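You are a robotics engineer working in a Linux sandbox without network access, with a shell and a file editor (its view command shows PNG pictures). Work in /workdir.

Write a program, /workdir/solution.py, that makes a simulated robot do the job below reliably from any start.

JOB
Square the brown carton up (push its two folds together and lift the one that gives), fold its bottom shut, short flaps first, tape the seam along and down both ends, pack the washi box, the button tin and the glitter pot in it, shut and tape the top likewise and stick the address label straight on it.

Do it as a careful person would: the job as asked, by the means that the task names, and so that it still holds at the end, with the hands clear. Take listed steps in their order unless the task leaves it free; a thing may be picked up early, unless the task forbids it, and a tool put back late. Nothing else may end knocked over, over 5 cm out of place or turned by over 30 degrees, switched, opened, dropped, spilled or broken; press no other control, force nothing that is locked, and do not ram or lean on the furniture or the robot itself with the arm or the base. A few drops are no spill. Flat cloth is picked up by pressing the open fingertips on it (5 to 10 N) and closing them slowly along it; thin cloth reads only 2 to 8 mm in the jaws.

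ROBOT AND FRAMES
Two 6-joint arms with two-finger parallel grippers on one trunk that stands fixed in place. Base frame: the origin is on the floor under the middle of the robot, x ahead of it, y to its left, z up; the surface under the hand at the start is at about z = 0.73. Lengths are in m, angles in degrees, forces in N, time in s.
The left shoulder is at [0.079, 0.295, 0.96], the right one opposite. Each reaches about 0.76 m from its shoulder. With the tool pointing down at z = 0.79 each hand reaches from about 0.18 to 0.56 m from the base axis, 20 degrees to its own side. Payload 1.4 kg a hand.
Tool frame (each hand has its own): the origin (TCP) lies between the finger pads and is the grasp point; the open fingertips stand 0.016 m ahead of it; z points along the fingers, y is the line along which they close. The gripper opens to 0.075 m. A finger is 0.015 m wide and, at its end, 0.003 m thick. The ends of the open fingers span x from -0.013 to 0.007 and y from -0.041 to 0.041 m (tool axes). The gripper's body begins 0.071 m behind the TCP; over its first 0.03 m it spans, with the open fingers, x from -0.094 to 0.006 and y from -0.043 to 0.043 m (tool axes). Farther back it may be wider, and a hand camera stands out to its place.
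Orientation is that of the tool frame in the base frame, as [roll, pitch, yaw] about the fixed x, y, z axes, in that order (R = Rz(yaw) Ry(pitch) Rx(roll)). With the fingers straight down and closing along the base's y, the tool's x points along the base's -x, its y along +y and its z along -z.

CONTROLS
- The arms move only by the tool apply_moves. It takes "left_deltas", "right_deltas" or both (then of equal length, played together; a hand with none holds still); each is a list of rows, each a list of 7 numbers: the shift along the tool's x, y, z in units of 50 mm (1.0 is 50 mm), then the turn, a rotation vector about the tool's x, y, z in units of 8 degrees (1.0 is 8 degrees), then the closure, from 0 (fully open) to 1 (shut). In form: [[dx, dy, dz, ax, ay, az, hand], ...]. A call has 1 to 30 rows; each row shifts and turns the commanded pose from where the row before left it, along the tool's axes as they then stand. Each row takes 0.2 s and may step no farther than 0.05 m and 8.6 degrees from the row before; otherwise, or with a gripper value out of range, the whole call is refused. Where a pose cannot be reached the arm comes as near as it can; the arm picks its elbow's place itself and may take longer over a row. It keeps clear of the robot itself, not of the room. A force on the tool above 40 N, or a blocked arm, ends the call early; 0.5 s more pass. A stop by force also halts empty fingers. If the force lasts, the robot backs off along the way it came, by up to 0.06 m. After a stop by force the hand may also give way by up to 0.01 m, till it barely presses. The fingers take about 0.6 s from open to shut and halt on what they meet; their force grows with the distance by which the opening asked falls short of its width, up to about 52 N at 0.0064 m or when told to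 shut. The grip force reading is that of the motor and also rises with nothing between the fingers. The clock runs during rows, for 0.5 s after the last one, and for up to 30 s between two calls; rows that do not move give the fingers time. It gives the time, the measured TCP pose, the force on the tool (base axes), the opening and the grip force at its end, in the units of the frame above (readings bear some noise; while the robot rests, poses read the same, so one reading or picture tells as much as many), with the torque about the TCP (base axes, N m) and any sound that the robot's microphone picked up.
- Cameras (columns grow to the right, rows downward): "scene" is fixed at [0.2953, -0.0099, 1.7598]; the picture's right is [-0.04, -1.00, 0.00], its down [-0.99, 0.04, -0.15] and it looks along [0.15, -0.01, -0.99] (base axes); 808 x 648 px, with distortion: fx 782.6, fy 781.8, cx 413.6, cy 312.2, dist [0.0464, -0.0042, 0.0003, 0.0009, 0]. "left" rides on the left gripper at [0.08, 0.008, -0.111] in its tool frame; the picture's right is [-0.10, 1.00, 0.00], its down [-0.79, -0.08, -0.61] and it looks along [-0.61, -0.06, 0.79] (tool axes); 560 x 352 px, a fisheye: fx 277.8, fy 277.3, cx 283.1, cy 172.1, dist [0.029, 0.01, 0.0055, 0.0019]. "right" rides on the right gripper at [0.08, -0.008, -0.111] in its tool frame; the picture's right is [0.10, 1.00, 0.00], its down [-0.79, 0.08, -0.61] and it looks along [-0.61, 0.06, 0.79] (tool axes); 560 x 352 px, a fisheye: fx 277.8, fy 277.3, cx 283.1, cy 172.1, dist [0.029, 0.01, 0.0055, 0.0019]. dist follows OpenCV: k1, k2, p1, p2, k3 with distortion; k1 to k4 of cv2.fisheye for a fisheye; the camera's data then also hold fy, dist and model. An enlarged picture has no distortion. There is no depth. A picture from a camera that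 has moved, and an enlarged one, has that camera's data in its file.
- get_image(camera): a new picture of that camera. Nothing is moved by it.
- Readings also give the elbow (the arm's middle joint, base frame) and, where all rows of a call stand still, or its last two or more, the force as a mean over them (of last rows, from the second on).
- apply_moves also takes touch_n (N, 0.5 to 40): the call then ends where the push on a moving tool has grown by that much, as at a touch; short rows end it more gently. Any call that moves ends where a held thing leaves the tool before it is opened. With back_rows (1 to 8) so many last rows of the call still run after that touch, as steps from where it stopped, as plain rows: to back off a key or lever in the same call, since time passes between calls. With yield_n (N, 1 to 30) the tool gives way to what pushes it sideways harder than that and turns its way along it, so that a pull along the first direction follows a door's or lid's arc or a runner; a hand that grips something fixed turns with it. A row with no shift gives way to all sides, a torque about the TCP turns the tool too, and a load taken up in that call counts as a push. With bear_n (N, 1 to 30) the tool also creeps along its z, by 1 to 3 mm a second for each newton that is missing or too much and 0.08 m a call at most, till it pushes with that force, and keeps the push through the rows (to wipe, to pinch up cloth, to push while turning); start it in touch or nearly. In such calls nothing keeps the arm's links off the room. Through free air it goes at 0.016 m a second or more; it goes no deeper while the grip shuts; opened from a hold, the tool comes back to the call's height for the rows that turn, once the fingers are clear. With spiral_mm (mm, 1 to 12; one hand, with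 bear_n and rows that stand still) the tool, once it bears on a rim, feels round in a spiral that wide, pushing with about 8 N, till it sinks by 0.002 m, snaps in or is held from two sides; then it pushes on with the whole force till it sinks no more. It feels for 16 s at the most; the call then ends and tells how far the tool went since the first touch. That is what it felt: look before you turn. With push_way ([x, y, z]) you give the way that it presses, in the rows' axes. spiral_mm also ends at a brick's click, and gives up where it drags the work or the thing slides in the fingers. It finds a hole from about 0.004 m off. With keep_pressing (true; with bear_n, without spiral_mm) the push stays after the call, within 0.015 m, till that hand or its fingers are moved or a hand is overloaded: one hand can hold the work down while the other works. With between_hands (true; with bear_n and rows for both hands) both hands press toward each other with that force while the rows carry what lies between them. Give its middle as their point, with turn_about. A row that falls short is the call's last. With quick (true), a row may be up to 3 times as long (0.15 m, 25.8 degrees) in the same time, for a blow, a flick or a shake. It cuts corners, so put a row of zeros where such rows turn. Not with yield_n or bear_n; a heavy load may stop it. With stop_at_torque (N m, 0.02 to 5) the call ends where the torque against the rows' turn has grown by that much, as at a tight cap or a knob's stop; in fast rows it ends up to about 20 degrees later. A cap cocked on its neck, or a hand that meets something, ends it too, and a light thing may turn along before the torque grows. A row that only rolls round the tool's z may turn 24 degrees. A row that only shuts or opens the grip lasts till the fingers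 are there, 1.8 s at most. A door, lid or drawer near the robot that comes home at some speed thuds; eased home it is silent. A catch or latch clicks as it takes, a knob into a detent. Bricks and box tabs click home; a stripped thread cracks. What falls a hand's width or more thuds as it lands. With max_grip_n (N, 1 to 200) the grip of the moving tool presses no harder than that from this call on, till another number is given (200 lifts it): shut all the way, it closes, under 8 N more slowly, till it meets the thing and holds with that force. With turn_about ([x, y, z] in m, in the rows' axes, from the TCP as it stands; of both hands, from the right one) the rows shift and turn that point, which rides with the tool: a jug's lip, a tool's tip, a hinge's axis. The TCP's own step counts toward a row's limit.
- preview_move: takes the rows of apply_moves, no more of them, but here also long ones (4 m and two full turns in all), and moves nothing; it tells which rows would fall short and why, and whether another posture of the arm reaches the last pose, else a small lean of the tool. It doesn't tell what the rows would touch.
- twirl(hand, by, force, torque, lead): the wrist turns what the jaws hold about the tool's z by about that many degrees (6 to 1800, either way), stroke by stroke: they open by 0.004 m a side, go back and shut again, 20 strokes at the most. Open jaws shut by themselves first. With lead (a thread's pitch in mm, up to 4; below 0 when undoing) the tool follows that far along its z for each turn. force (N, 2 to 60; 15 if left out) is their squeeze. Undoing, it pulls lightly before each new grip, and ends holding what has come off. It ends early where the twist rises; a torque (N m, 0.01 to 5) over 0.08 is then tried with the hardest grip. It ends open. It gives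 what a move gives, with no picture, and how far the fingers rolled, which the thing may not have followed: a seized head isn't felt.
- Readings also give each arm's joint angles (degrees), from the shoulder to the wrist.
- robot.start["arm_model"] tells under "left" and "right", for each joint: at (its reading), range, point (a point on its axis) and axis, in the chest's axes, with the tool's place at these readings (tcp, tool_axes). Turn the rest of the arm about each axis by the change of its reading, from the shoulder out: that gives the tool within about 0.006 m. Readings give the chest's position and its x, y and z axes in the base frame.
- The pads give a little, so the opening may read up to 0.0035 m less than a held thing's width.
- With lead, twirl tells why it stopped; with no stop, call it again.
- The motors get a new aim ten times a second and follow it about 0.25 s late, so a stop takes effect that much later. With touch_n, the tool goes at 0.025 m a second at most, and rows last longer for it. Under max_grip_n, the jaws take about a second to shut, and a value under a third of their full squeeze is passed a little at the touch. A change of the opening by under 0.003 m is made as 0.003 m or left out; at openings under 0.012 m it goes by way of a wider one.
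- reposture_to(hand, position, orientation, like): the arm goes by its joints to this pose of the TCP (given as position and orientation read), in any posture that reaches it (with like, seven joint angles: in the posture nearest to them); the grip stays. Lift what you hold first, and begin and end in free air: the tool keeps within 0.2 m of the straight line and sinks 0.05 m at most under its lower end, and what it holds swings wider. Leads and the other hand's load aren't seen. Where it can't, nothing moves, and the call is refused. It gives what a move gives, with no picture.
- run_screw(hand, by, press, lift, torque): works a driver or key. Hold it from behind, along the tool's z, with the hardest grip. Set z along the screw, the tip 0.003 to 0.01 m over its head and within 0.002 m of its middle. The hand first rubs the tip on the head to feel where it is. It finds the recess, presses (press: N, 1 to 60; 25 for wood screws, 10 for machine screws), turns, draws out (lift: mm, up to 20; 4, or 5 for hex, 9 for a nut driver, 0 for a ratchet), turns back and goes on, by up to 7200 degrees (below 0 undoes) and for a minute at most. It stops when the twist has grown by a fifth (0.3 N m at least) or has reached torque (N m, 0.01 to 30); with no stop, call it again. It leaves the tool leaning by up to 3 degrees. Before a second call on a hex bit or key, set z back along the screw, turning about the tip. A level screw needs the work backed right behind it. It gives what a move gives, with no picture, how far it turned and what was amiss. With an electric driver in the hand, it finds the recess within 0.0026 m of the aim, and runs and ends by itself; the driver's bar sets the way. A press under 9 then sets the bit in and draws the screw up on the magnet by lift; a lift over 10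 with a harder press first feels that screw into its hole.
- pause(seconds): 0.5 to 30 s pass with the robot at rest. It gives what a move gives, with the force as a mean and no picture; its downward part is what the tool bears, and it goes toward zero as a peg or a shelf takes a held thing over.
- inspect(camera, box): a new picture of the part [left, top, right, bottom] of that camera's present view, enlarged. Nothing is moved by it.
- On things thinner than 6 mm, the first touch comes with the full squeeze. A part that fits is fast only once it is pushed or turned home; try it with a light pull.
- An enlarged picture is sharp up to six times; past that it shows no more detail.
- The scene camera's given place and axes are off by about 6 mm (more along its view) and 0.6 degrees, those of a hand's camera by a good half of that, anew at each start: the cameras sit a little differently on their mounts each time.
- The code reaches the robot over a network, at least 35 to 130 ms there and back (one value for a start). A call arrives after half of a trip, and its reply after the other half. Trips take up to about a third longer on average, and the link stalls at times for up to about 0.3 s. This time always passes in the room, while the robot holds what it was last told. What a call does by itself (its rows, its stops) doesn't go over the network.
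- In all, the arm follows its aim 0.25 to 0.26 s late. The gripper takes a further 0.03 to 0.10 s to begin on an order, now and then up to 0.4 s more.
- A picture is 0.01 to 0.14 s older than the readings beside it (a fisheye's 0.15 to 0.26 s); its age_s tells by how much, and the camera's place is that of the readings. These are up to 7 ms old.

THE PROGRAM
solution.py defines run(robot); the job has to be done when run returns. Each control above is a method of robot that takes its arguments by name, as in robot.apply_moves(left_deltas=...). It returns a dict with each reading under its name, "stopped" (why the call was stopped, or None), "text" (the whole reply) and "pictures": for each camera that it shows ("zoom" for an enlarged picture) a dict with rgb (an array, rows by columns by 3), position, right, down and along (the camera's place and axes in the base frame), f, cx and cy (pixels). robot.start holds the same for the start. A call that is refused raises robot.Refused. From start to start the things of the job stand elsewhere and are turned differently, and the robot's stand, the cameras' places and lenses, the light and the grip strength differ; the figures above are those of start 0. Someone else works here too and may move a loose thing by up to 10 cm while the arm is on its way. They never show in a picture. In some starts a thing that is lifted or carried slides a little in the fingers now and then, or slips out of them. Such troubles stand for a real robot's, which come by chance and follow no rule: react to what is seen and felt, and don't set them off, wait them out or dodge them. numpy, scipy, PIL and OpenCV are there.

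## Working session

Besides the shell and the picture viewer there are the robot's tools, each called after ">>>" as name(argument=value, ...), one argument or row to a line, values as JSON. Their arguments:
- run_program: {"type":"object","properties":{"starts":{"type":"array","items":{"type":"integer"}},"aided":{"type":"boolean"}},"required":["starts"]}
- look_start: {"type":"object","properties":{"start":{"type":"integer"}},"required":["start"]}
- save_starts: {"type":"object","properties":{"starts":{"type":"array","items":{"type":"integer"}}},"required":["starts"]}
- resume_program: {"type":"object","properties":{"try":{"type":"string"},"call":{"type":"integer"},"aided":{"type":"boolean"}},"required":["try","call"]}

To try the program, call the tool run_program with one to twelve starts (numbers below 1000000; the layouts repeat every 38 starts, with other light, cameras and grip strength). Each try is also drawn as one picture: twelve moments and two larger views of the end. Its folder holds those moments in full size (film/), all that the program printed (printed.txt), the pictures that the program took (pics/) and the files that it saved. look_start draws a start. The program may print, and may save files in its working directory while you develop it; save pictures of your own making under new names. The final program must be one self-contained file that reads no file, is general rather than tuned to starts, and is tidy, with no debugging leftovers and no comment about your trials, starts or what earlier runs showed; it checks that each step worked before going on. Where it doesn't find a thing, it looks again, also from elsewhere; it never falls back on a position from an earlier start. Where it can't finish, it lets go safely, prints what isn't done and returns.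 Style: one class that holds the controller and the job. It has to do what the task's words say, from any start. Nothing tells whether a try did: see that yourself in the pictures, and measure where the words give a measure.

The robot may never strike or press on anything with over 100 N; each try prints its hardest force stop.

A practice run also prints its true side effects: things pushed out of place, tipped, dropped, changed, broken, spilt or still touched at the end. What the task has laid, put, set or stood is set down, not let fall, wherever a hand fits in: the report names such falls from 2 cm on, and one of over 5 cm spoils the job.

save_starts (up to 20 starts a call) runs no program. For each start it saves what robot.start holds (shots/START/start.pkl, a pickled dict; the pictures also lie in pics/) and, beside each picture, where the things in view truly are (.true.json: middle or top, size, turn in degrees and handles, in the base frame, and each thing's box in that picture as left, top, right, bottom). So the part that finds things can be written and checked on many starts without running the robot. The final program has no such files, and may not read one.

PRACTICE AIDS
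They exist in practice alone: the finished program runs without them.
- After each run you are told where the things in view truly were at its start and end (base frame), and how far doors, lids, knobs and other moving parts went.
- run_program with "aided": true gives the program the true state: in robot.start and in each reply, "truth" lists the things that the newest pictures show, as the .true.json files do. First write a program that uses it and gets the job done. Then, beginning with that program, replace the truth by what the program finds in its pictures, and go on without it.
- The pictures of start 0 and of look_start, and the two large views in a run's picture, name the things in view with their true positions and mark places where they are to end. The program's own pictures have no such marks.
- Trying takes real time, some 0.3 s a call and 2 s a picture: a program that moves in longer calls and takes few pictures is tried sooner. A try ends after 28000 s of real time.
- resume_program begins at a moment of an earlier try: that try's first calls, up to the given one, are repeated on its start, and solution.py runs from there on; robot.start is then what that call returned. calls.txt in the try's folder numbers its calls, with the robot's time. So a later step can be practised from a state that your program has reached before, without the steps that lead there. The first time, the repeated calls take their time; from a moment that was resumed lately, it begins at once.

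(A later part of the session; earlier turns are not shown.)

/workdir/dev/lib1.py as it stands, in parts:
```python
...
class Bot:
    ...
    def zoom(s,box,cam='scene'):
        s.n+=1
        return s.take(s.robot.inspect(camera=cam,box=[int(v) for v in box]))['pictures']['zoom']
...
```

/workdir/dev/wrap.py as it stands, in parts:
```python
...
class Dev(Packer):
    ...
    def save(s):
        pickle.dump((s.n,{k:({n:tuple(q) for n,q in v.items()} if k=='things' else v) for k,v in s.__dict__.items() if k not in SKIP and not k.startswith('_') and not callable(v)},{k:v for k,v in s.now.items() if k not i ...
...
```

>>> run_program(
  starts=[327,328,329,330,331,332,334,336,337,338,339,340],
)

```text
start 327: the program ran to its end; ended at 1395 s after 788 calls; force stops 0; side effects: none; picture: runs/169_start327/film.png
truly, at the start (base frame, m): washi box middle [0.744, 0.171, 0.75], turned 117.0 degrees; brown carton inside top [0.441, -0.195, 0.813], turned -90.0 degrees; button tin middle [0.693, 0.09, 0.752], turned 130.0 degrees; glitter pot middle [0.648, 0.168, 0.761], turned 120.0 degrees; address label middle [0.57, 0.07, 0.811], turned 120.0 degrees; brown carton left bottom flap middle [0.399, -0.165, 0.738], turned to 0.0 degrees (shut 90.0, open 0.0); brown carton front bottom flap middle [0.395, -0.195, 0.732], turned to 0.0 degrees (shut 90.0, open 0.0); brown carton left wall middle [0.484, -0.165, 0.738], turned to 2.0 degrees (shut 90.0, open 0.0); brown carton back bottom flap middle [0.395, -0.355, 0.741], turned to 0.0 degrees (shut 90.0, open 0.0); label feeder middle [0.547, 0.057, 0.773], turned 120.0 degrees; brown carton back wall middle [0.484, -0.355, 0.741], turned to 178.0 degrees (shut 90.0, open 0.0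); brown carton left top flap middle [0.569, -0.165, 0.738], turned to 0.0 degrees (shut 90.0, open 0.0); brown carton front top flap middle [0.572, -0.195, 0.732], turned to 0.0 degrees (shut 90.0, open 0.0); brown carton back top flap middle [0.572, -0.355, 0.741], turned to 0.0 degrees (shut 90.0, open 0.0)
truly, at the end (base frame, m): brown carton middle [0.543, -0.225, 0.78], turned -103.0 degrees; washi box middle [0.495, -0.177, 0.751], turned -105.0 degrees; address label middle [0.435, -0.197, 0.83], turned 168.0 degrees
truly, parts that move: brown carton left bottom flap turns from 90 (shut) to 0 (open) degrees: 0 at the start, 0 to 167.6 on the way, 89.7 at the end; brown carton front bottom flap turns from 90 (shut) to 0 (open) degrees: 0 at the start, -3.2 to 90.8 on the way, 90 at the end; brown carton left wall turns from 90 (shut) to 0 (open) degrees: 2 at the start, 2 to 135 on the way, 87.9 at the end; brown carton back bottom flap turns from 90 (shut) to 0 (open) degrees: 0 at the start, -14.2 to 90.6 on the way, 90 at the end; brown carton back wall turns from 90 (shut) to 0 (open) degrees: 178 at the start, 45 to 178 on the way, 92.1 at the end; brown carton left top flap turns from 90 (shut) to 0 (open) degrees: 0 at the start, -0.8 to 121.7 on the way, 90 at the end; brown carton front top flap turns from 90 (shut) to 0 (open) degrees: 0 at the start, -1.1 to 90.3 on the way, 90.2 at the end; brown carton back top flap turns from 90 (shut) to 0 (open) degrees: 0 at the start, -2.5 to 90.3 on the way, 90.3 at the end

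start 328: the program ran to its end; ended at 1642 s after 881 calls; force stops 0; side effects: none; picture: runs/169_start328/film.png
truly, at the start (base frame, m): brown carton middle [0.402, -0.185, 0.732], turned -92.0 degrees; washi box middle [0.672, 0.053, 0.75], turned 57.0 degrees; brown carton inside top [0.36, -0.184, 0.813], turned -92.0 degrees; button tin middle [0.576, 0.057, 0.752], turned 70.0 degrees; glitter pot middle [0.621, 0.135, 0.761], turned 60.0 degrees; address label middle [0.497, 0.155, 0.811], turned 60.0 degrees; label feeder middle [0.475, 0.168, 0.773], turned 60.0 degrees; brown carton left bottom flap middle [0.318, -0.152, 0.738], turned to 0.0 degrees (shut 90.0, open 0.0); brown carton front bottom flap middle [0.313, -0.182, 0.732], turned to 0.0 degrees (shut 90.0, open 0.0); brown carton left wall middle [0.403, -0.155, 0.738], turned to 2.0 degrees (shut 90.0, open 0.0); card mat middle [0.56, 0.119, 0.733], turned 60.0 degrees; brown carton back bottom flap middle [0.308, -0.342, 0.741], turned to 0.0 degrees (shut 90.0, open 0.0); brown carton back wall middle [0.397, -0.345, 0.741], turned to 178.0 degrees (shut 90.0, open 0.0); brown carton left top flap middle [0.488, -0.158, 0.738], turned to 0.0 degrees (shut 90.0, open 0.0); brown carton front top flap middle [0.491, -0.188, 0.732], turned to 0.0 degrees (shut 90.0, open 0.0); brown carton back top flap middle [0.485, -0.348, 0.741], turned to 0.0 degrees (shut 90.0, open 0.0)
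truly, at the end (base frame, m): brown carton middle [0.516, -0.179, 0.78], turned -80.0 degrees; washi box middle [0.457, -0.158, 0.751], turned 101.0 degrees; brown carton inside top [0.435, -0.193, 0.738], turned -80.0 degrees; glitter pot middle [0.394, -0.203, 0.759], turned 110.0 degrees; address label middle [0.405, -0.204, 0.83], turned 11.0 degrees; label feeder middle [0.475, 0.168, 0.773], turned 60.0 degrees
truly, parts that move: brown carton left bottom flap turns from 90 (shut) to 0 (open) degrees: 0 at the start, 0 to 157.9 on the way, 89.7 at the end; brown carton front bottom flap turns from 90 (shut) to 0 (open) degrees: 0 at the start, -6.5 to 90.6 on the way, 90 at the end; brown carton left wall turns from 90 (shut) to 0 (open) degrees: 2 at the start, 2 to 135 on the way, 88.4 at the end; brown carton back bottom flap turns from 90 (shut) to 0 (open) degrees: 0 at the start, -18 to 90.5 on the way, 90 at the end; brown carton back wall turns from 90 (shut) to 0 (open) degrees: 178 at the start, 45 to 178 on the way, 91.6 at the end; brown carton left top flap turns from 90 (shut) to 0 (open) degrees: 0 at the start, 0 to 114.9 on the way, 89.9 at the end; brown carton front top flap turns from 90 (shut) to 0 (open) degrees: 0 at the start, -5.7 to 90.3 on the way, 90.1 at the end; brown carton back top flap turns from 90 (shut) to 0 (open) degrees: 0 at the start, -1 to 90.3 on the way, 90.2 at the end

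start 329: the program ran to its end; ended at 2123 s after 1120 calls; force stops 1, the hardest at 40 N; side effects: none; picture: runs/169_start329/film.png
truly, at the start (base frame, m): washi box middle [0.419, 0.287, 0.75], turned -134.0 degrees; brown carton inside top [0.489, -0.111, 0.813], turned -98.0 degrees; button tin middle [0.513, 0.266, 0.752], turned -121.0 degrees; glitter pot middle [0.454, 0.198, 0.761], turned -131.0 degrees; address label middle [0.572, 0.155, 0.811], turned -131.0 degrees; brown carton front bottom flap middle [0.442, -0.104, 0.732], turned to 0.0 degrees (shut 90.0, open 0.0); brown carton left bottom flap middle [0.45, -0.075, 0.738], turned to 0.0 degrees (shut 90.0, open 0.0); brown carton back bottom flap middle [0.421, -0.263, 0.741], turned to 0.0 degrees (shut 90.0, open 0.0); card mat middle [0.517, 0.202, 0.733], turned -131.0 degrees; brown carton left wall middle [0.535, -0.086, 0.738], turned to 2.0 degrees (shut 90.0, open 0.0); brown carton back wall middle [0.509, -0.275, 0.741], turned to 178.0 degrees (shut 90.0, open 0.0); label feeder middle [0.591, 0.138, 0.773], turned -131.0 degrees; brown carton left top flap middle [0.619, -0.098, 0.738], turned to 0.0 degrees (shut 90.0, open 0.0); brown carton front top flap middle [0.618, -0.129, 0.732], turned to 0.0 degrees (shut 90.0, open 0.0); brown carton back top flap middle [0.597, -0.287, 0.741], turned to 0.0 degrees (shut 90.0, open 0.0)
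truly, at the end (base frame, m): brown carton middle [0.517, -0.094, 0.78], turned -58.0 degrees; glitter pot middle [0.431, -0.148, 0.758], turned 153.0 degrees; address label middle [0.592, 0.139, 0.811], turned -128.0 degrees; card mat middle [0.536, 0.189, 0.733], turned -130.0 degrees; brown carton left wall middle [0.389, -0.045, 0.78], turned to 88.2 degrees (shut 90.0, open 0.0); brown carton left top flap middle [0.412, -0.079, 0.824], turned to 90.0 degrees (shut 90.0, open 0.0)
truly, parts that move: brown carton front bottom flap turns from 90 (shut) to 0 (open) degrees: 0 at the start, -1.5 to 90.6 on the way, 90 at the end; brown carton left bottom flap turns from 90 (shut) to 0 (open) degrees: 0 at the start, 0 to 167.9 on the way, 89.7 at the end; brown carton back bottom flap turns from 90 (shut) to 0 (open) degrees: 0 at the start, -22.3 to 90.5 on the way, 90 at the end; brown carton left wall turns from 90 (shut) to 0 (open) degrees: 2 at the start, 2 to 135 on the way, 88.2 at the end; brown carton back wall turns from 90 (shut) to 0 (open) degrees: 178 at the start, 45 to 178 on the way, 91.8 at the end; brown carton left top flap turns from 90 (shut) to 0 (open) degrees: 0 at the start, -1.4 to 116.5 on the way, 90 at the end; brown carton front top flap turns from 90 (shut) to 0 (open) degrees: 0 at the start, -7.1 to 90.3 on the way, 90 at the end; brown carton back top flap turns from 90 (shut) to 0 (open) degrees: 0 at the start, -10.5 to 90.3 on the way, 90.3 at the end
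Stopped because sticking the label on did not work. Not done: stick label, put gun back

start 330: the program ran to its end; ended at 1513 s after 832 calls; force stops 0; side effects: none; picture: runs/169_start330/film.png
truly, at the start (base frame, m): brown carton middle [0.465, -0.049, 0.732], turned -92.0 degrees; washi box middle [0.589, 0.405, 0.75], turned 169.0 degrees; brown carton inside top [0.422, -0.048, 0.813], turned -92.0 degrees; button tin middle [0.621, 0.315, 0.752], turned -178.0 degrees; glitter pot middle [0.532, 0.327, 0.761], turned 172.0 degrees; address label middle [0.561, 0.205, 0.811], turned 172.0 degrees; brown carton left bottom flap middle [0.381, -0.017, 0.738], turned to 0.0 degrees (shut 90.0, open 0.0); brown carton front bottom flap middle [0.376, -0.047, 0.732], turned to 0.0 degrees (shut 90.0, open 0.0); brown carton back bottom flap middle [0.371, -0.206, 0.741], turned to 0.0 degrees (shut 90.0, open 0.0); brown carton left wall middle [0.466, -0.019, 0.738], turned to 2.0 degrees (shut 90.0, open 0.0); brown carton back wall middle [0.459, -0.209, 0.741], turned to 178.0 degrees (shut 90.0, open 0.0); brown carton left top flap middle [0.55, -0.022, 0.738], turned to 0.0 degrees (shut 90.0, open 0.0); brown carton front top flap middle [0.553, -0.052, 0.732], turned to 0.0 degrees (shut 90.0, open 0.0); brown carton back top flap middle [0.548, -0.212, 0.741], turned to 0.0 degrees (shut 90.0, open 0.0); label feeder middle [0.557, 0.179, 0.773], turned 172.0 degrees
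truly, at the end (base frame, m): brown carton middle [0.543, -0.12, 0.78], turned -74.0 degrees; glitter pot middle [0.427, -0.139, 0.761], turned -54.0 degrees; address label middle [0.437, -0.159, 0.83], turned -164.0 degrees; label feeder middle [0.557, 0.179, 0.773], turned 172.0 degrees; card mat middle [0.571, 0.276, 0.733], turned 172.0 degrees
truly, parts that move: brown carton left bottom flap turns from 90 (shut) to 0 (open) degrees: 0 at the start, 0 to 166.1 on the way, 89.7 at the end; brown carton front bottom flap turns from 90 (shut) to 0 (open) degrees: 0 at the start, -4 to 90.6 on the way, 90 at the end; brown carton back bottom flap turns from 90 (shut) to 0 (open) degrees: 0 at the start, -18.5 to 90.4 on the way, 90 at the end; brown carton left wall turns from 90 (shut) to 0 (open) degrees: 2 at the start, 2 to 135 on the way, 87.9 at the end; brown carton back wall turns from 90 (shut) to 0 (open) degrees: 178 at the start, 45 to 178 on the way, 92.1 at the end; brown carton left top flap turns from 90 (shut) to 0 (open) degrees: 0 at the start, 0 to 112.1 on the way, 90 at the end; brown carton front top flap turns from 90 (shut) to 0 (open) degrees: 0 at the start, -3.8 to 90.3 on the way, 90.2 at the end; brown carton back top flap turns from 90 (shut) to 0 (open) degrees: 0 at the start, -4.6 to 90.3 on the way, 90.3 at the end

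start 331: the program ran to its end; ended at 1480 s after 822 calls; force stops 0; side effects: none; picture: runs/169_start331/film.png
truly, at the start (base frame, m): brown carton middle [0.496, -0.191, 0.732], turned -81.0 degrees; washi box middle [0.71, 0.138, 0.75], turned 107.0 degrees; brown carton inside top [0.455, -0.198, 0.813], turned -81.0 degrees; button tin middle [0.646, 0.067, 0.752], turned 120.0 degrees; glitter pot middle [0.615, 0.151, 0.761], turned 110.0 degrees; address label middle [0.521, 0.069, 0.811], turned 110.0 degrees; label feeder middle [0.496, 0.06, 0.773], turned 110.0 degrees; brown carton left bottom flap middle [0.408, -0.176, 0.738], turned to 0.0 degrees (shut 90.0, open 0.0); brown carton front bottom flap middle [0.409, -0.206, 0.732], turned to 0.0 degrees (shut 90.0, open 0.0); brown carton left wall middle [0.491, -0.162, 0.738], turned to 2.0 degrees (shut 90.0, open 0.0); card mat middle [0.588, 0.093, 0.733], turned 110.0 degrees; brown carton back bottom flap middle [0.435, -0.364, 0.741], turned to 0.0 degrees (shut 90.0, open 0.0); brown carton left top flap middle [0.575, -0.148, 0.738], turned to 0.0 degrees (shut 90.0, open 0.0)
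truly, at the end (base frame, m): brown carton middle [0.536, -0.24, 0.78], turned -112.0 degrees; washi box middle [0.494, -0.187, 0.751], turned -113.0 degrees; address label middle [0.434, -0.194, 0.83], turned 157.0 degrees; label feeder middle [0.497, 0.062, 0.773], turned 110.0 degrees
truly, parts that move: brown carton left bottom flap turns from 90 (shut) to 0 (open) degrees: 0 at the start, 0 to 157.8 on the way, 89.7 at the end; brown carton front bottom flap turns from 90 (shut) to 0 (open) degrees: 0 at the start, -1.5 to 90.4 on the way, 90 at the end; brown carton left wall turns from 90 (shut) to 0 (open) degrees: 2 at the start, 2 to 135 on the way, 87.9 at the end; brown carton back bottom flap turns from 90 (shut) to 0 (open) degrees: 0 at the start, -21.5 to 90.4 on the way, 90 at the end; brown carton left top flap turns from 90 (shut) to 0 (open) degrees: 0 at the start, 0 to 112.8 on the way, 90 at the end; brown carton front top flap turns from 90 (shut) to 0 (open) degrees: 0 at the start, -6.5 to 90.3 on the way, 90.2 at the end; brown carton back wall turns from 90 (shut) to 0 (open) degrees: 178 at the start, 45 to 178 on the way, 92.1 at the end; brown carton back top flap turns from 90 (shut) to 0 (open) degrees: 0 at the start, -5.2 to 90.3 on the way, 90.2 at the end

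start 332: the program ran to its end; ended at 848 s after 470 calls; force stops 0; side effects: none; picture: runs/169_start332/film.png
truly, at the start (base frame, m): brown carton middle [0.471, -0.135, 0.732], turned -67.0 degrees; washi box middle [0.658, 0.101, 0.75], turned 71.0 degrees; brown carton inside top [0.432, -0.151, 0.813], turned -67.0 degrees; button tin middle [0.564, 0.081, 0.752], turned 84.0 degrees; glitter pot middle [0.588, 0.167, 0.761], turned 74.0 degrees; address label middle [0.464, 0.155, 0.811], turned 74.0 degrees; brown carton left bottom flap middle [0.381, -0.14, 0.738], turned to 0.0 degrees (shut 90.0, open 0.0); brown carton front bottom flap middle [0.389, -0.169, 0.732], turned to 0.0 degrees (shut 90.0, open 0.0); brown carton left wall middle [0.459, -0.107, 0.738], turned to 2.0 degrees (shut 90.0, open 0.0); brown carton back bottom flap middle [0.45, -0.317, 0.741], turned to 0.0 degrees (shut 90.0, open 0.0); brown carton left top flap middle [0.538, -0.074, 0.738], turned to 0.0 degrees (shut 90.0, open 0.0); brown carton back wall middle [0.532, -0.282, 0.741], turned to 178.0 degrees (shut 90.0, open 0.0); label feeder middle [0.439, 0.163, 0.773], turned 74.0 degrees; brown carton front top flap middle [0.553, -0.101, 0.732], turned to 0.0 degrees (shut 90.0, open 0.0); brown carton back top flap middle [0.614, -0.248, 0.741], turned to 0.0 degrees (shut 90.0, open 0.0); card mat middle [0.533, 0.136, 0.733], turned 74.0 degrees
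truly, at the end (base frame, m): brown carton middle [0.363, -0.217, 0.78], turned 90.0 degrees; washi box middle [0.582, 0.071, 0.75], turned 22.0 degrees; brown carton inside top [0.445, -0.217, 0.738], turned 90.0 degrees; button tin middle [0.42, -0.18, 0.754], turned -152.0 degrees; glitter pot middle [0.474, -0.226, 0.759], turned -22.0 degrees; address label middle [0.464, 0.155, 0.811], turned 74.0 degrees; label feeder middle [0.439, 0.163, 0.773], turned 74.0 degrees; card mat middle [0.533, 0.136, 0.733], turned 74.0 degrees
truly, parts that move: brown carton left bottom flap turns from 90 (shut) to 0 (open) degrees: 0 at the start, 0 to 156.8 on the way, 91.8 at the end; brown carton front bottom flap turns from 90 (shut) to 0 (open) degrees: 0 at the start, 0 to 90.5 on the way, 90.3 at the end; brown carton left wall turns from 90 (shut) to 0 (open) degrees: 2 at the start, 2 to 135 on the way, 92 at the end; brown carton back bottom flap turns from 90 (shut) to 0 (open) degrees: 0 at the start, -18.4 to 90.4 on the way, 90.3 at the end; brown carton left top flap turns from 90 (shut) to 0 (open) degrees: 0 at the start, -1.3 to 5.1 on the way, -1.3 at the end; brown carton back wall turns from 90 (shut) to 0 (open) degrees: 178 at the start, 45 to 178 on the way, 88 at the end; brown carton front top flap turns from 90 (shut) to 0 (open) degrees: 0 at the start, -4.3 to 3.7 on the way, 0.8 at the end; brown carton back top flap turns from 90 (shut) to 0 (open) degrees: 0 at the start, -2.6 to 5 on the way, -1.1 at the end
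Stopped because there is no room for the washi box beside the carton. Not done: pack goods, close top, stick label, put gun back

start 334: the program ran to its end; ended at 1412 s after 765 calls; force stops 0; side effects: none; picture: runs/169_start334/film.png
truly, at the start (base frame, m): washi box middle [0.624, 0.291, 0.75], turned 108.0 degrees; brown carton inside top [0.447, -0.052, 0.813], turned -109.0 degrees; button tin middle [0.561, 0.218, 0.752], turned 121.0 degrees; glitter pot middle [0.528, 0.302, 0.761], turned 111.0 degrees; address label middle [0.436, 0.217, 0.811], turned 111.0 degrees; label feeder middle [0.411, 0.208, 0.773], turned 111.0 degrees; brown carton front bottom flap middle [0.403, -0.037, 0.732], turned to 0.0 degrees (shut 90.0, open 0.0); brown carton back bottom flap middle [0.351, -0.189, 0.741], turned to 0.0 degrees (shut 90.0, open 0.0); brown carton left bottom flap middle [0.416, -0.01, 0.738], turned to 0.0 degrees (shut 90.0, open 0.0); brown carton back wall middle [0.436, -0.217, 0.741], turned to 178.0 degrees (shut 90.0, open 0.0); brown carton left wall middle [0.496, -0.037, 0.738], turned to 2.0 degrees (shut 90.0, open 0.0); card mat middle [0.503, 0.244, 0.733], turned 111.0 degrees; brown carton left top flap middle [0.577, -0.064, 0.738], turned to 0.0 degrees (shut 90.0, open 0.0); brown carton front top flap middle [0.571, -0.094, 0.732], turned to 0.0 degrees (shut 90.0, open 0.0); brown carton back top flap middle [0.52, -0.245, 0.741], turned to 0.0 degrees (shut 90.0, open 0.0)
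truly, at the end (base frame, m): brown carton middle [0.547, -0.137, 0.78], turned -86.0 degrees; glitter pot middle [0.44, -0.144, 0.758], turned -77.0 degrees; address label middle [0.435, -0.145, 0.83], turned -177.0 degrees; label feeder middle [0.412, 0.207, 0.773], turned 111.0 degrees; card mat middle [0.503, 0.243, 0.733], turned 111.0 degrees
truly, parts that move: brown carton front bottom flap turns from 90 (shut) to 0 (open) degrees: 0 at the start, -1.7 to 90.5 on the way, 90 at the end; brown carton back bottom flap turns from 90 (shut) to 0 (open) degrees: 0 at the start, -19.7 to 90.4 on the way, 90 at the end; brown carton left bottom flap turns from 90 (shut) to 0 (open) degrees: 0 at the start, 0 to 159.6 on the way, 89.7 at the end; brown carton back wall turns from 90 (shut) to 0 (open) degrees: 178 at the start, 45 to 178 on the way, 92.2 at the end; brown carton left wall turns from 90 (shut) to 0 (open) degrees: 2 at the start, 2 to 135 on the way, 87.8 at the end; brown carton left top flap turns from 90 (shut) to 0 (open) degrees: 0 at the start, 0 to 112.2 on the way, 90 at the end; brown carton front top flap turns from 90 (shut) to 0 (open) degrees: 0 at the start, -2.9 to 90.3 on the way, 90.2 at the end; brown carton back top flap turns from 90 (shut) to 0 (open) degrees: 0 at the start, -4.1 to 90.3 on the way, 90.3 at the end

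start 336: the program ran to its end; ended at 1551 s after 883 calls; force stops 0; side effects: none; picture: runs/169_start336/film.png
truly, at the start (base frame, m): brown carton middle [0.434, -0.145, 0.732], turned -90.0 degrees; washi box middle [0.524, 0.318, 0.75], turned -168.0 degrees; brown carton inside top [0.391, -0.145, 0.813], turned -90.0 degrees; button tin middle [0.59, 0.248, 0.752], turned -155.0 degrees; glitter pot middle [0.503, 0.225, 0.761], turned -165.0 degrees; address label middle [0.577, 0.124, 0.811], turned -165.0 degrees; brown carton left bottom flap middle [0.349, -0.115, 0.738], turned to 0.0 degrees (shut 90.0, open 0.0); brown carton front bottom flap middle [0.345, -0.145, 0.732], turned to 0.0 degrees (shut 90.0, open 0.0); brown carton left wall middle [0.434, -0.115, 0.738], turned to 2.0 degrees (shut 90.0, open 0.0); brown carton left top flap middle [0.518, -0.115, 0.738], turned to 0.0 degrees (shut 90.0, open 0.0); brown carton back bottom flap middle [0.345, -0.305, 0.741], turned to 0.0 degrees (shut 90.0, open 0.0); brown carton front top flap middle [0.522, -0.145, 0.732], turned to 0.0 degrees (shut 90.0, open 0.0); brown carton back wall middle [0.434, -0.305, 0.741], turned to 178.0 degrees (shut 90.0, open 0.0); label feeder middle [0.584, 0.098, 0.773], turned -165.0 degrees; brown carton back top flap middle [0.522, -0.305, 0.741], turned to 0.0 degrees (shut 90.0, open 0.0); card mat middle [0.558, 0.193, 0.733], turned -165.0 degrees
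truly, at the end (base frame, m): brown carton middle [0.519, -0.153, 0.78], turned -73.0 degrees; glitter pot middle [0.414, -0.192, 0.758], turned 96.0 degrees; address label middle [0.464, -0.158, 0.83], turned -163.0 degrees
truly, parts that move: brown carton left bottom flap turns from 90 (shut) to 0 (open) degrees: 0 at the start, 0 to 152.1 on the way, 89.7 at the end; brown carton front bottom flap turns from 90 (shut) to 0 (open) degrees: 0 at the start, -0.5 to 90.5 on the way, 90 at the end; brown carton left wall turns from 90 (shut) to 0 (open) degrees: 2 at the start, 2 to 135 on the way, 91.7 at the end; brown carton left top flap turns from 90 (shut) to 0 (open) degrees: 0 at the start, 0 to 112.7 on the way, 90 at the end; brown carton back bottom flap turns from 90 (shut) to 0 (open) degrees: 0 at the start, -20.7 to 90.5 on the way, 90 at the end; brown carton front top flap turns from 90 (shut) to 0 (open) degrees: 0 at the start, -4.2 to 90.3 on the way, 90.3 at the end; brown carton back wall turns from 90 (shut) to 0 (open) degrees: 178 at the start, 45 to 178 on the way, 88.3 at the end; brown carton back top flap turns from 90 (shut) to 0 (open) degrees: 0 at the start, -1.5 to 90.3 on the way, 90.2 at the end

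start 337: the program ran to its end; ended at 1392 s after 754 calls; force stops 0; side effects: none; picture: runs/169_start337/film.png
truly, at the start (base frame, m): brown carton middle [0.482, -0.089, 0.732], turned -76.0 degrees; washi box middle [0.673, 0.277, 0.75], turned 117.0 degrees; brown carton inside top [0.441, -0.099, 0.813], turned -76.0 degrees; button tin middle [0.622, 0.196, 0.752], turned 130.0 degrees; glitter pot middle [0.577, 0.274, 0.761], turned 120.0 degrees; address label middle [0.498, 0.177, 0.811], turned 120.0 degrees; brown carton left bottom flap middle [0.392, -0.081, 0.738], turned to 0.0 degrees (shut 90.0, open 0.0); label feeder middle [0.476, 0.164, 0.773], turned 120.0 degrees; brown carton front bottom flap middle [0.396, -0.111, 0.732], turned to 0.0 degrees (shut 90.0, open 0.0); brown carton left wall middle [0.474, -0.06, 0.738], turned to 2.0 degrees (shut 90.0, open 0.0); brown carton back bottom flap middle [0.435, -0.266, 0.741], turned to 0.0 degrees (shut 90.0, open 0.0); card mat middle [0.561, 0.213, 0.733], turned 120.0 degrees; brown carton left top flap middle [0.556, -0.039, 0.738], turned to 0.0 degrees (shut 90.0, open 0.0); brown carton front top flap middle [0.568, -0.067, 0.732], turned to 0.0 degrees (shut 90.0, open 0.0); brown carton back wall middle [0.521, -0.244, 0.741], turned to 178.0 degrees (shut 90.0, open 0.0); brown carton back top flap middle [0.608, -0.222, 0.741], turned to 0.0 degrees (shut 90.0, open 0.0)
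truly, at the end (base frame, m): brown carton middle [0.555, -0.155, 0.78], turned -97.0 degrees; washi box middle [0.506, -0.111, 0.751], turned -99.0 degrees; address label middle [0.447, -0.14, 0.83], turned 173.0 degrees; label feeder middle [0.476, 0.164, 0.773], turned 120.0 degrees; card mat middle [0.561, 0.213, 0.733], turned 120.0 degrees
truly, parts that move: brown carton left bottom flap turns from 90 (shut) to 0 (open) degrees: 0 at the start, 0 to 159.2 on the way, 89.7 at the end; brown carton front bottom flap turns from 90 (shut) to 0 (open) degrees: 0 at the start, -2.8 to 90.6 on the way, 90 at the end; brown carton left wall turns from 90 (shut) to 0 (open) degrees: 2 at the start, 2 to 135 on the way, 87.8 at the end; brown carton back bottom flap turns from 90 (shut) to 0 (open) degrees: 0 at the start, -16.6 to 90.5 on the way, 90 at the end; brown carton left top flap turns from 90 (shut) to 0 (open) degrees: 0 at the start, -1.6 to 114.9 on the way, 90 at the end; brown carton front top flap turns from 90 (shut) to 0 (open) degrees: 0 at the start, -2.3 to 90.3 on the way, 90.2 at the end; brown carton back wall turns from 90 (shut) to 0 (open) degrees: 178 at the start, 45 to 178 on the way, 92.2 at the end; brown carton back top flap turns from 90 (shut) to 0 (open) degrees: 0 at the start, -3.1 to 90.3 on the way, 90.3 at the end

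start 338: the program ran to its end; ended at 1597 s after 879 calls; force stops 0; side effects: none; picture: runs/169_start338/film.png
truly, at the start (base frame, m): brown carton middle [0.463, -0.236, 0.732], turned -88.0 degrees; washi box middle [0.615, 0.149, 0.75], turned 87.0 degrees; brown carton inside top [0.421, -0.238, 0.813], turned -88.0 degrees; button tin middle [0.53, 0.104, 0.752], turned 100.0 degrees; glitter pot middle [0.53, 0.194, 0.761], turned 90.0 degrees; address label middle [0.413, 0.15, 0.811], turned 90.0 degrees; brown carton left bottom flap middle [0.377, -0.209, 0.738], turned to 0.0 degrees (shut 90.0, open 0.0); label feeder middle [0.387, 0.15, 0.773], turned 90.0 degrees; brown carton front bottom flap middle [0.375, -0.239, 0.732], turned to 0.0 degrees (shut 90.0, open 0.0); brown carton left wall middle [0.462, -0.206, 0.738], turned to 2.0 degrees (shut 90.0, open 0.0); brown carton left top flap middle [0.547, -0.203, 0.738], turned to 0.0 degrees (shut 90.0, open 0.0); card mat middle [0.485, 0.149, 0.733], turned 90.0 degrees; brown carton back bottom flap middle [0.38, -0.399, 0.741], turned to 0.0 degrees (shut 90.0, open 0.0); brown carton front top flap middle [0.552, -0.233, 0.732], turned to 0.0 degrees (shut 90.0, open 0.0); brown carton back wall middle [0.469, -0.396, 0.741], turned to 178.0 degrees (shut 90.0, open 0.0); brown carton back top flap middle [0.558, -0.393, 0.741], turned to 0.0 degrees (shut 90.0, open 0.0)
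truly, at the end (base frame, m): brown carton middle [0.52, -0.102, 0.78], turned -61.0 degrees; washi box middle [0.454, -0.093, 0.751], turned -63.0 degrees; brown carton inside top [0.448, -0.142, 0.738], turned -61.0 degrees; address label middle [0.425, -0.163, 0.83], turned 30.0 degrees; label feeder middle [0.386, 0.155, 0.773], turned 89.0 degrees; card mat middle [0.484, 0.153, 0.733], turned 89.0 degrees; brown carton left wall middle [0.395, -0.046, 0.78], turned to 88.2 degrees (shut 90.0, open 0.0)
truly, parts that move: brown carton left bottom flap turns from 90 (shut) to 0 (open) degrees: 0 at the start, 0 to 156.3 on the way, 89.7 at the end; brown carton front bottom flap turns from 90 (shut) to 0 (open) degrees: 0 at the start, -3.8 to 90.8 on the way, 90 at the end; brown carton left wall turns from 90 (shut) to 0 (open) degrees: 2 at the start, 2 to 135 on the way, 88.2 at the end; brown carton left top flap turns from 90 (shut) to 0 (open) degrees: 0 at the start, -1.1 to 114.2 on the way, 90 at the end; brown carton back bottom flap turns from 90 (shut) to 0 (open) degrees: 0 at the start, -14.3 to 90.9 on the way, 90 at the end; brown carton front top flap turns from 90 (shut) to 0 (open) degrees: 0 at the start, -6.5 to 90.3 on the way, 90.1 at the end; brown carton back wall turns from 90 (shut) to 0 (open) degrees: 178 at the start, 45 to 178 on the way, 91.8 at the end; brown carton back top flap turns from 90 (shut) to 0 (open) degrees: 0 at the start, -6.6 to 90.3 on the way, 90.2 at the end

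start 339: the program ran to its end; ended at 2108 s after 1181 calls; force stops 0; side effects: none; picture: runs/169_start339/film.png
truly, at the start (base frame, m): brown carton middle [0.434, -0.107, 0.732], turned -63.0 degrees; washi box middle [0.671, 0.209, 0.75], turned 91.0 degrees; brown carton inside top [0.396, -0.126, 0.813], turned -63.0 degrees; button tin middle [0.59, 0.158, 0.752], turned 104.0 degrees; glitter pot middle [0.583, 0.247, 0.761], turned 94.0 degrees; address label middle [0.469, 0.194, 0.811], turned 94.0 degrees; label feeder middle [0.444, 0.192, 0.773], turned 94.0 degrees; brown carton left bottom flap middle [0.344, -0.118, 0.738], turned to 0.0 degrees (shut 90.0, open 0.0); brown carton front bottom flap middle [0.354, -0.147, 0.732], turned to 0.0 degrees (shut 90.0, open 0.0); brown carton left wall middle [0.42, -0.08, 0.738], turned to 2.0 degrees (shut 90.0, open 0.0); brown carton back bottom flap middle [0.426, -0.289, 0.741], turned to 0.0 degrees (shut 90.0, open 0.0); brown carton left top flap middle [0.496, -0.042, 0.738], turned to 0.0 degrees (shut 90.0, open 0.0); card mat middle [0.541, 0.199, 0.733], turned 94.0 degrees; brown carton back wall middle [0.506, -0.249, 0.741], turned to 178.0 degrees (shut 90.0, open 0.0); brown carton front top flap middle [0.513, -0.067, 0.732], turned to 0.0 degrees (shut 90.0, open 0.0); brown carton back top flap middle [0.585, -0.209, 0.741], turned to 0.0 degrees (shut 90.0, open 0.0)
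truly, at the end (base frame, m): brown carton middle [0.517, -0.082, 0.78], turned -49.0 degrees; washi box middle [0.461, -0.1, 0.751], turned -47.0 degrees; brown carton inside top [0.455, -0.136, 0.738], turned -49.0 degrees; address label middle [0.436, -0.162, 0.83], turned 41.0 degrees; label feeder middle [0.444, 0.192, 0.773], turned 94.0 degrees; card mat middle [0.541, 0.199, 0.733], turned 94.0 degrees
truly, parts that move: brown carton left bottom flap turns from 90 (shut) to 0 (open) degrees: 0 at the start, 0 to 161.9 on the way, 89.7 at the end; brown carton front bottom flap turns from 90 (shut) to 0 (open) degrees: 0 at the start, -4 to 90.5 on the way, 90 at the end; brown carton left wall turns from 90 (shut) to 0 (open) degrees: 2 at the start, 2 to 135 on the way, 88.1 at the end; brown carton back bottom flap turns from 90 (shut) to 0 (open) degrees: 0 at the start, -14.6 to 90.6 on the way, 90 at the end; brown carton left top flap turns from 90 (shut) to 0 (open) degrees: 0 at the start, 0 to 113.5 on the way, 90 at the end; brown carton back wall turns from 90 (shut) to 0 (open) degrees: 178 at the start, 45 to 178 on the way, 91.9 at the end; brown carton front top flap turns from 90 (shut) to 0 (open) degrees: 0 at the start, -2.3 to 90.3 on the way, 90.2 at the end; brown carton back top flap turns from 90 (shut) to 0 (open) degrees: 0 at the start, -12.8 to 90.3 on the way, 90.2 at the end

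start 340: the program ran to its end; ended at 1614 s after 938 calls; force stops 1, the hardest at 40 N; side effects: none; picture: runs/169_start340/film.png
truly, at the start (base frame, m): brown carton middle [0.434, -0.037, 0.732], turned -89.0 degrees; washi box middle [0.34, 0.211, 0.75], turned -95.0 degrees; brown carton inside top [0.392, -0.037, 0.813], turned -89.0 degrees; button tin middle [0.427, 0.253, 0.752], turned -82.0 degrees; glitter pot middle [0.424, 0.163, 0.761], turned -92.0 degrees; address label middle [0.542, 0.204, 0.811], turned -92.0 degrees; card mat middle [0.47, 0.206, 0.733], turned -92.0 degrees; brown carton left bottom flap middle [0.349, -0.008, 0.738], turned to 0.0 degrees (shut 90.0, open 0.0); brown carton front bottom flap middle [0.345, -0.038, 0.732], turned to 0.0 degrees (shut 90.0, open 0.0); brown carton back bottom flap middle [0.347, -0.198, 0.741], turned to 0.0 degrees (shut 90.0, open 0.0); label feeder middle [0.568, 0.203, 0.773], turned -92.0 degrees; brown carton left wall middle [0.434, -0.007, 0.738], turned to 2.0 degrees (shut 90.0, open 0.0); brown carton back wall middle [0.436, -0.197, 0.741], turned to 178.0 degrees (shut 90.0, open 0.0); brown carton left top flap middle [0.519, -0.006, 0.738], turned to 0.0 degrees (shut 90.0, open 0.0); brown carton front top flap middle [0.523, -0.036, 0.732], turned to 0.0 degrees (shut 90.0, open 0.0); brown carton back top flap middle [0.525, -0.196, 0.741], turned to 0.0 degrees (shut 90.0, open 0.0)
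truly, at the end (base frame, m): brown carton middle [0.495, -0.104, 0.78], turned -66.0 degrees; brown carton inside top [0.421, -0.137, 0.738], turned -66.0 degrees; glitter pot middle [0.395, -0.147, 0.758], turned 153.0 degrees; address label middle [0.394, -0.15, 0.83], turned -156.0 degrees; card mat middle [0.47, 0.207, 0.733], turned -92.0 degrees; label feeder middle [0.568, 0.203, 0.773], turned -92.0 degrees; brown carton left wall middle [0.376, -0.038, 0.78], turned to 88.0 degrees (shut 90.0, open 0.0); brown carton left top flap middle [0.394, -0.074, 0.824], turned to 89.9 degrees (shut 90.0, open 0.0)
truly, parts that move: brown carton left bottom flap turns from 90 (shut) to 0 (open) degrees: 0 at the start, 0 to 162.8 on the way, 89.7 at the end; brown carton front bottom flap turns from 90 (shut) to 0 (open) degrees: 0 at the start, -1.7 to 90.5 on the way, 90 at the end; brown carton back bottom flap turns from 90 (shut) to 0 (open) degrees: 0 at the start, -21 to 90.4 on the way, 90 at the end; brown carton left wall turns from 90 (shut) to 0 (open) degrees: 2 at the start, 2 to 135 on the way, 88 at the end; brown carton back wall turns from 90 (shut) to 0 (open) degrees: 178 at the start, 45 to 178 on the way, 92 at the end; brown carton left top flap turns from 90 (shut) to 0 (open) degrees: 0 at the start, 0 to 116.7 on the way, 89.9 at the end; brown carton front top flap turns from 90 (shut) to 0 (open) degrees: 0 at the start, -7.3 to 90.3 on the way, 90.2 at the end; brown carton back top flap turns from 90 (shut) to 0 (open) degrees: 0 at the start, -12.8 to 90.3 on the way, 90.2 at the end
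```

```bash
cd /workdir; cat src/60_pack.py; tail -150 runs/169_start329/calls.txt | awk '{printf "%s:%s:%s ", $1,$2,substr($4,1,1) $5 $6 $7}'; python3 - <<'E'
from PIL import Image,ImageDraw
import glob,json
W=Image.new('RGB',(1600,660))
for r,s in enumerate((329,332)):
    fs=sorted(glob.glob(f'/workdir/runs/169_start{s}/pics/*zoom.png'),key=lambda f:int(f.split('/')[-1].split('_')[0]))
    sel=[fs[k] for k in((-9,-3) if s==329 else (-8,-4,-2,-1))]
    if s==329: sel+=sorted(glob.glob(f'/workdir/runs/169_start{s}/film/*'))[9:11]
    for i,f in enumerate(sel):
        im=Image.open(f).convert('RGB').resize((400,330));ImageDraw.Draw(im).text((4,4),f'{s} {f.split("/")[-1]}',fill='blue');W.paste(im,(400*i,330*r))
W.save('/workdir/tmp/n.png')
E
```

```text
    # The goods

    def others(self, name=None):
        return [block for other, block in self.things.items() if other != name]

    def grasp(self, thing, yaw, lean):
        """The pose that takes a thing by its sides, the camera toward yaw + 180 and lowered by the lean."""
        length, width, height = thing.size
        offset = [(0.45 if lean else 0.57) * (width - length), 0, FINGERTIP * cos(lean) - 0.011 - 0.2 * height]
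        return thing.top + turn(Z, yaw) @ offset, leaning('left', 0, lean, yaw)

    def best_grasp(self, hand, name, thing, leans):
        """Worth, yaw and lean of the best way to take a thing. The worth is below zero where there is none."""
        def worth(yaw, lean):
            position, axes = self.grasp(thing, yaw, lean)
            reach = min(margin(hand, position + up * Z, axes) for up in (0, 0.07)) - 2
            return reach if reach < -8 else min(1.5 * reach, 1000 * clearance(position, axes, blocks) - 5, 20) * (1 - abs(lean) / 150)

        blocks = self.others(name)
        yaws = range(-180, 180, 6) if thing.size[0] == thing.size[1] else (thing.yaw, thing.yaw + 180)
        return max((worth(yaw, lean), yaw, lean) for yaw in yaws for lean in leans)

    def best_reach(self, name, thing):
        """Worth, yaw, lean and hand of the best way to take a thing from afar."""
        return max((*self.best_grasp(hand, name, thing, (20, 29, 36, 42, 47)), hand) for hand in HANDS)

    def take(self, hand, name, yaw, lean):
        """Lifts a thing a little. False where it turns out to lie elsewhere."""
        thing = self.things[name]
        position, axes = self.grasp(thing, yaw, lean)
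        self.closure[hand] = OPEN
        self.travel(hand, position + 0.062 * Z, axes)
        self.trim(hand)
        seen = fit_thing(self.glance(hand), name, thing.top, 0.12)
        if not seen:
            raise InterruptedError(f'the {name} is not where it was')
        # A slanting view tells the distance poorly.
        offset = turn(Z, yaw) @ ((seen.top - thing.top) @ turn(Z, yaw) * [cos(lean) ** 2, 1, 0])
        if np.linalg.norm(offset) > self.leeway or abs(wrap(seen.yaw - thing.yaw, 180)) > 500 * self.leeway:
            self.leeway += 0.01
            self.rise(*HANDS)
            self.find_thing(name)
            return False
        self.leeway = LEEWAY
        self.move(0.012, **{hand: [(position + offset + up * Z, axes) for up in (0.045, 0)]})
        self.grip(12, **{hand: SHUT})
        self.taken_from[hand] = self.goal[hand]
        self.shift(0.015, **{hand: 0.07 * Z})
        if min(abs(self.now[hand + '_opening'] - width) for width in GOODS[name]) > 0.007:
            raise InterruptedError(f'the fingers missed the {name}')
        return True

    def travel(self, hand, position, axes):
        """Goes to a pose by way of a height that clears the open carton."""
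        self.rise(hand)
        self.swing(**{hand: (np.r_[position[:2], self.ceiling(position)], axes)})
        if self.ceiling(position) > position[2]:
            self.move(**{hand: (position, axes)})

    def rise(self, *hands):
        for hand in hands:
            height = self.ceiling(self.goal[hand][0]) - self.goal[hand][0][2]
            if height > 0:
                self.lift(height, hand)

    def ceiling(self, position):
        near = distance(np.r_[position[:2], TABLE], self.things['carton'])
        return max(position[2], np.interp(near, [0.1, 0.2], [self.things['carton'].top[2] + 0.07, 0.9]), 0.9)

    def set_down(self, hand, pose):
        """Lowers a held thing from a little above a pose, lets go of it and draws the hand up."""
        self.move(0.015, **{hand: (pose[0] + 0.02 * Z, pose[1])})
        self.trim(hand)
        self.move(0.006, **{hand: (pose[0] - 0.002 * Z, pose[1])})
        self.grip(**{hand: max(1 - (self.now[hand + '_opening'] + 0.013) / SPAN, OPEN)})
        del self.taken_from[hand]
        self.shift(0.015, **{hand: 0.055 * Z})

    def free_spot(self, hand, name, lean):
        """Where a hand at this lean can put a thing so that the right hand can take it for the carton."""
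        best = -6, None, None
        for x in self.place[0] + np.arange(-0.05, 0.11, 0.035):
            for y in np.arange(-0.145, -0.04, 0.02):
                for yaw in range(-120, 121, 30):
                    spot = Block(np.array([x, y, TABLE + GOODS[name][2]]), yaw, GOODS[name])
                    position, axes = self.grasp(spot, yaw, lean)
                    worth = min(1.5 * margin(hand, position + 0.07 * Z, axes) - 3, 1.5 * margin(hand, position, axes) - 3,
                                1000 * clearance(position, axes, self.others(name)) - 5, 25,
                                1000 * min(distance(spot.top, block) for block in self.others(name)) - 500 * spot.size[0] - 15)
                    if worth > best[0]:
                        worth = min(worth, self.best_grasp('right', name, spot, [SLOTS[name][2]])[0])
                        best = max(best, (worth, spot, yaw), key=lambda choice: choice[0])
        return best[1:]

    def bring_near(self, hand, name, yaw, lean):
        """Moves a thing to where the right hand reaches it with the fingers down."""
        spot, turned = self.free_spot(hand, name, lean)
        if spot is None:
            raise RuntimeError(f'there is no room for the {name} beside the carton')
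        if self.take(hand, name, yaw, lean):
            position, axes = self.grasp(spot, turned, lean)
            self.travel(hand, position + 0.06 * Z, axes)
            self.set_down(hand, (position, axes))
            self.things[name] = spot

    def drag(self, hand, spot, by, roll, force):
        """Draws a thing along with the fingertips: pressed on a spot of its top, or, with no force, from a spot behind it."""
        self.closure[hand] = SHUT
        position, axes = pressing(hand, spot, roll)
        self.travel(hand, position + 0.04 * Z, axes)
        self.trim(hand)
        if force:
            self.shift(**{hand: -0.026 * Z})
            depth = spot[2] - self.plant(hand)
            if depth > 0.02:
                raise InterruptedError('the fingertips came down beside the thing')
            spot = spot - depth * Z
        self.move(0.008, **{hand: [(*pressing(hand, spot + part * by, roll), -force * Z) for part in (0, 0.33, 0.67, 1)]})
        self.move(**{hand: (*pressing(hand, spot + by + 0.05 * Z, roll), 0 * Z)})

    def draw_near(self, name):
        """Draws a thing that no hand can take toward where one can, from behind it where the fingers get there."""
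        def room(hand, spot, by, roll, _):
            poses = [pressing(hand, spot + part * by, roll) for part in (0, 1)]
            return min(min(margin(hand, *pose) - 3, 1000 * clearance(*pose, blocks, SHUT) - 5,
                           1000 * (balls(*pose, SHUT)[6:, 2].min() - thing.top[2]) - 10) for pose in poses)

        thing, blocks, plans = self.things[name], self.others(name), []
        ends = thing.top + np.outer([-0.5, 0.5], (thing.size[0] - thing.size[1]) * turn(Z, thing.yaw) @ X)
        for point, way, far in product(np.unique([*ends, thing.top], axis=0), CIRCLE, (0.055, 0.1)):
            lever = np.cross(point - thing.top, way)[2]
            moved = self.resting(thing._replace(yaw=thing.yaw + 1600 * lever), thing.top + (0.85 - 14 * abs(lever)) * far * way)
            free = min(distance(ends + part * far * way, block).min() for block in blocks for part in (0.5, 1)) - thing.size[1] / 2
            if free < 0.01 or moved.top[2] > thing.top[2] or moved.top[0] < self.edge + 0.1:
                continue
            worth = min(self.best_reach(name, moved)[0], 12) - 30 * far - 2 * way[0]
            behind = next(spot for spot in point - np.outer(np.arange(0, 0.2, 0.002), way) if distance(spot, thing) > 0.02)
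            for spot, by, force in ((behind - 0.012 * Z, (far + 0.01) * way, 0), (point, far * way, 5)):
                pull = max(product(HANDS, [spot], [by], (-90, 90, 0), [force]), key=lambda pull: min(room(*pull), 5))
                if room(*pull) > 0:
                    plans.append((worth - 1.5 * force - 80 * np.linalg.norm(spot - point), pull))
        if not plans:
            raise RuntimeError(f'the {name} is out of reach')
        self.drag(*max(plans, key=lambda plan: plan[0])[1])

    def put_in(self, name, yaw):
        """Takes a thing with the right hand and sets it on the carton's floor."""
        across, along, lean = SLOTS[name]

        def over(across, along, up):
            spot = Block(self.at(across, along, 0) * [1, 1, 0] + (FLOOR + GOODS[name][2] + up) * Z, 0, GOODS[name])
            return self.grasp(spot, self.yaw - 90, lean)

        # The hand barely fits: its body passes the flaps' tips first, and then, after a step aside, its camera.
        entry, low = (across / 2, along + (-0.02 if lean else 0.02)), 0.087 - GOODS[name][2]
        if not self.take('right', name, yaw, lean):
            return False
        self.travel('right', *over(*entry, 0.19))
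        self.trim('right')
        self.move(0.02, right=over(*entry, low))
        self.move(0.012, right=over(across, along, low))
        self.set_down('right', over(across, along, 0))
        self.move(0.02, right=[over(*entry, 0.08), over(*entry, 0.19)])
        return True

    def is_packed(self, name):
        """Looks for a thing round where it last was, and where it is not there, in the carton and from other sides."""
        def outside(thing):
            return distance(thing.top, self.things['carton']) > 0

        self.find_carton()
        seen = fit_thing(self.look(self.things[name].top, 0.7), name, self.things[name].top, 0.25)
        if seen and outside(seen):
            self.things[name] = self.resting(seen, seen.top)
            return False
        camera = self.peek('right', self.at(0, 0, -WALL), self.at(0, -0.03, 0.27))
        seen = fit_thing(camera, name, np.r_[self.middle[:2], FLOOR + GOODS[name][2]], HALF_LENGTH, True)
        if seen and not outside(seen):
            return True
        self.find_thing(name)
        return not outside(self.things[name])

    def advance(self, name):
        """Takes a thing one step toward the carton. True where that step has put it in."""
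        thing = self.things[name]
        worth, yaw, _ = self.best_grasp('right', name, thing, [SLOTS[name][2]])
        if worth > 3:
            return self.put_in(name, yaw)
        worth, yaw, lean, hand = self.best_reach(name, thing)
        if worth < 1:
            self.draw_near(name)
            self.rise(*HANDS)
            self.find_thing(name)
        else:
            self.bring_near(hand, name, yaw, lean)
        return False

    def pack(self, name):
        for _ in range(24):
            with self.recovering():
                self.find_carton()
                if not self.advance(name):
                    self.rise(*HANDS)
                    continue
            if self.is_packed(name):
                del self.things[name]
                return
        raise RuntimeError(f'the {name} is not in the carton')
971:1762.8:r 972:1763.6:a 973:1770.2:a 974:1776.8:a 975:1783.7:a 976:1790.3:a 977:1797.1:a 978:1800.3:a 979:1801.5:a 980:1806.2:a 981:1807.0:r 982:1807.0:i 983:1807.8:i 984:1814.3:a 985:1815.4:p 986:1815.5:g 987:1822.0:a 988:1828.2:a 989:1829.3:p 990:1829.4:g 991:1835.5:a 992:1842.2:a 993:1843.0:a 994:1844.2:p 995:1844.2:g 996:1850.9:a 997:1851.7:a 998:1851.8:i 999:1852.1:i 1000:1853.1:i 1001:1857.3:a 1002:1858.9:a 1003:1859.7:a 1004:1860.7:a 1005:1862.9:a 1006:1863.9:a 1007:1864.9:a 1008:1866.1:a 1009:1867.1:a 1010:1868.1:a 1011:1868.8:a 1012:1869.8:a 1013:1873.2:a 1014:1875.6:a 1015:1877.0:a 1016:1877.8:a 1017:1879.0:a 1018:1879.1:i 1019:1880.0:a 1020:1880.0:i 1021:1881.5:a 1022:1881.6:i 1023:1882.4:a 1024:1883.4:a 1025:1883.5:i 1026:1887.8:a 1027:1888.6:a 1028:1889.4:a 1029:1891.4:a 1030:1892.2:a 1031:1892.9:a 1032:1893.9:a 1033:1895.7:a 1034:1896.9:a 1035:1900.9:a 1036:1901.7:a 1037:1908.4:a 1038:1915.0:a 1039:1921.7:a 1040:1928.2:a 1041:1934.8:a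 1042:1938.0:a 1043:1939.2:a 1044:1943.9:a 1045:1944.2:i 1046:1944.9:i 1047:1951.4:a 1048:1952.5:p 1049:1952.6:g 1050:1959.1:a 1051:1965.2:a 1052:1966.3:p 1053:1966.3:g 1054:1972.4:a 1055:1979.2:a 1056:1980.0:a 1057:1981.1:p 1058:1981.2:g 1059:1988.0:a 1060:1988.8:a 1061:1988.9:i 1062:1989.1:i 1063:1990.1:i 1064:1994.2:a 1065:1995.8:a 1066:1996.6:a 1067:1997.4:a 1068:1999.2:a 1069:2000.2:a 1070:2001.1:a 1071:2002.1:a 1072:2003.1:a 1073:2006.5:a 1074:2008.9:a 1075:2010.3:a 1076:2011.1:a 1077:2012.3:a 1078:2012.4:i 1079:2013.2:a 1080:2013.3:i 1081:2014.9:a 1082:2014.9:i 1083:2015.8:a 1084:2016.9:a 1085:2017.0:i 1086:2021.2:a 1087:2022.0:a 1088:2022.9:a 1089:2024.9:a 1090:2025.7:a 1091:2026.5:a 1092:2027.5:a 1093:2029.3:a 1094:2030.5:a 1095:2034.6:a 1096:2035.4:a 1097:2042.1:a 1098:2048.7:a 1099:2055.2:a 1100:2061.8:a 1101:2068.4:a 1102:2071.7:a 1103:2072.8:a 1104:2077.5:a 1105:2077.5:i 1106:2078.3:i 1107:2084.8:a 1108:2085.9:p 1109:2086.0:g 1110:2092.5:a 1111:2098.6:a 1112:2099.7:p 1113:2099.7:g 1114:2105.8:a 1115:2112.7:a 1116:2113.7:a 1117:2114.8:p 1118:2114.9:g 1119:2121.6:a 1120:2122.5:a 
```

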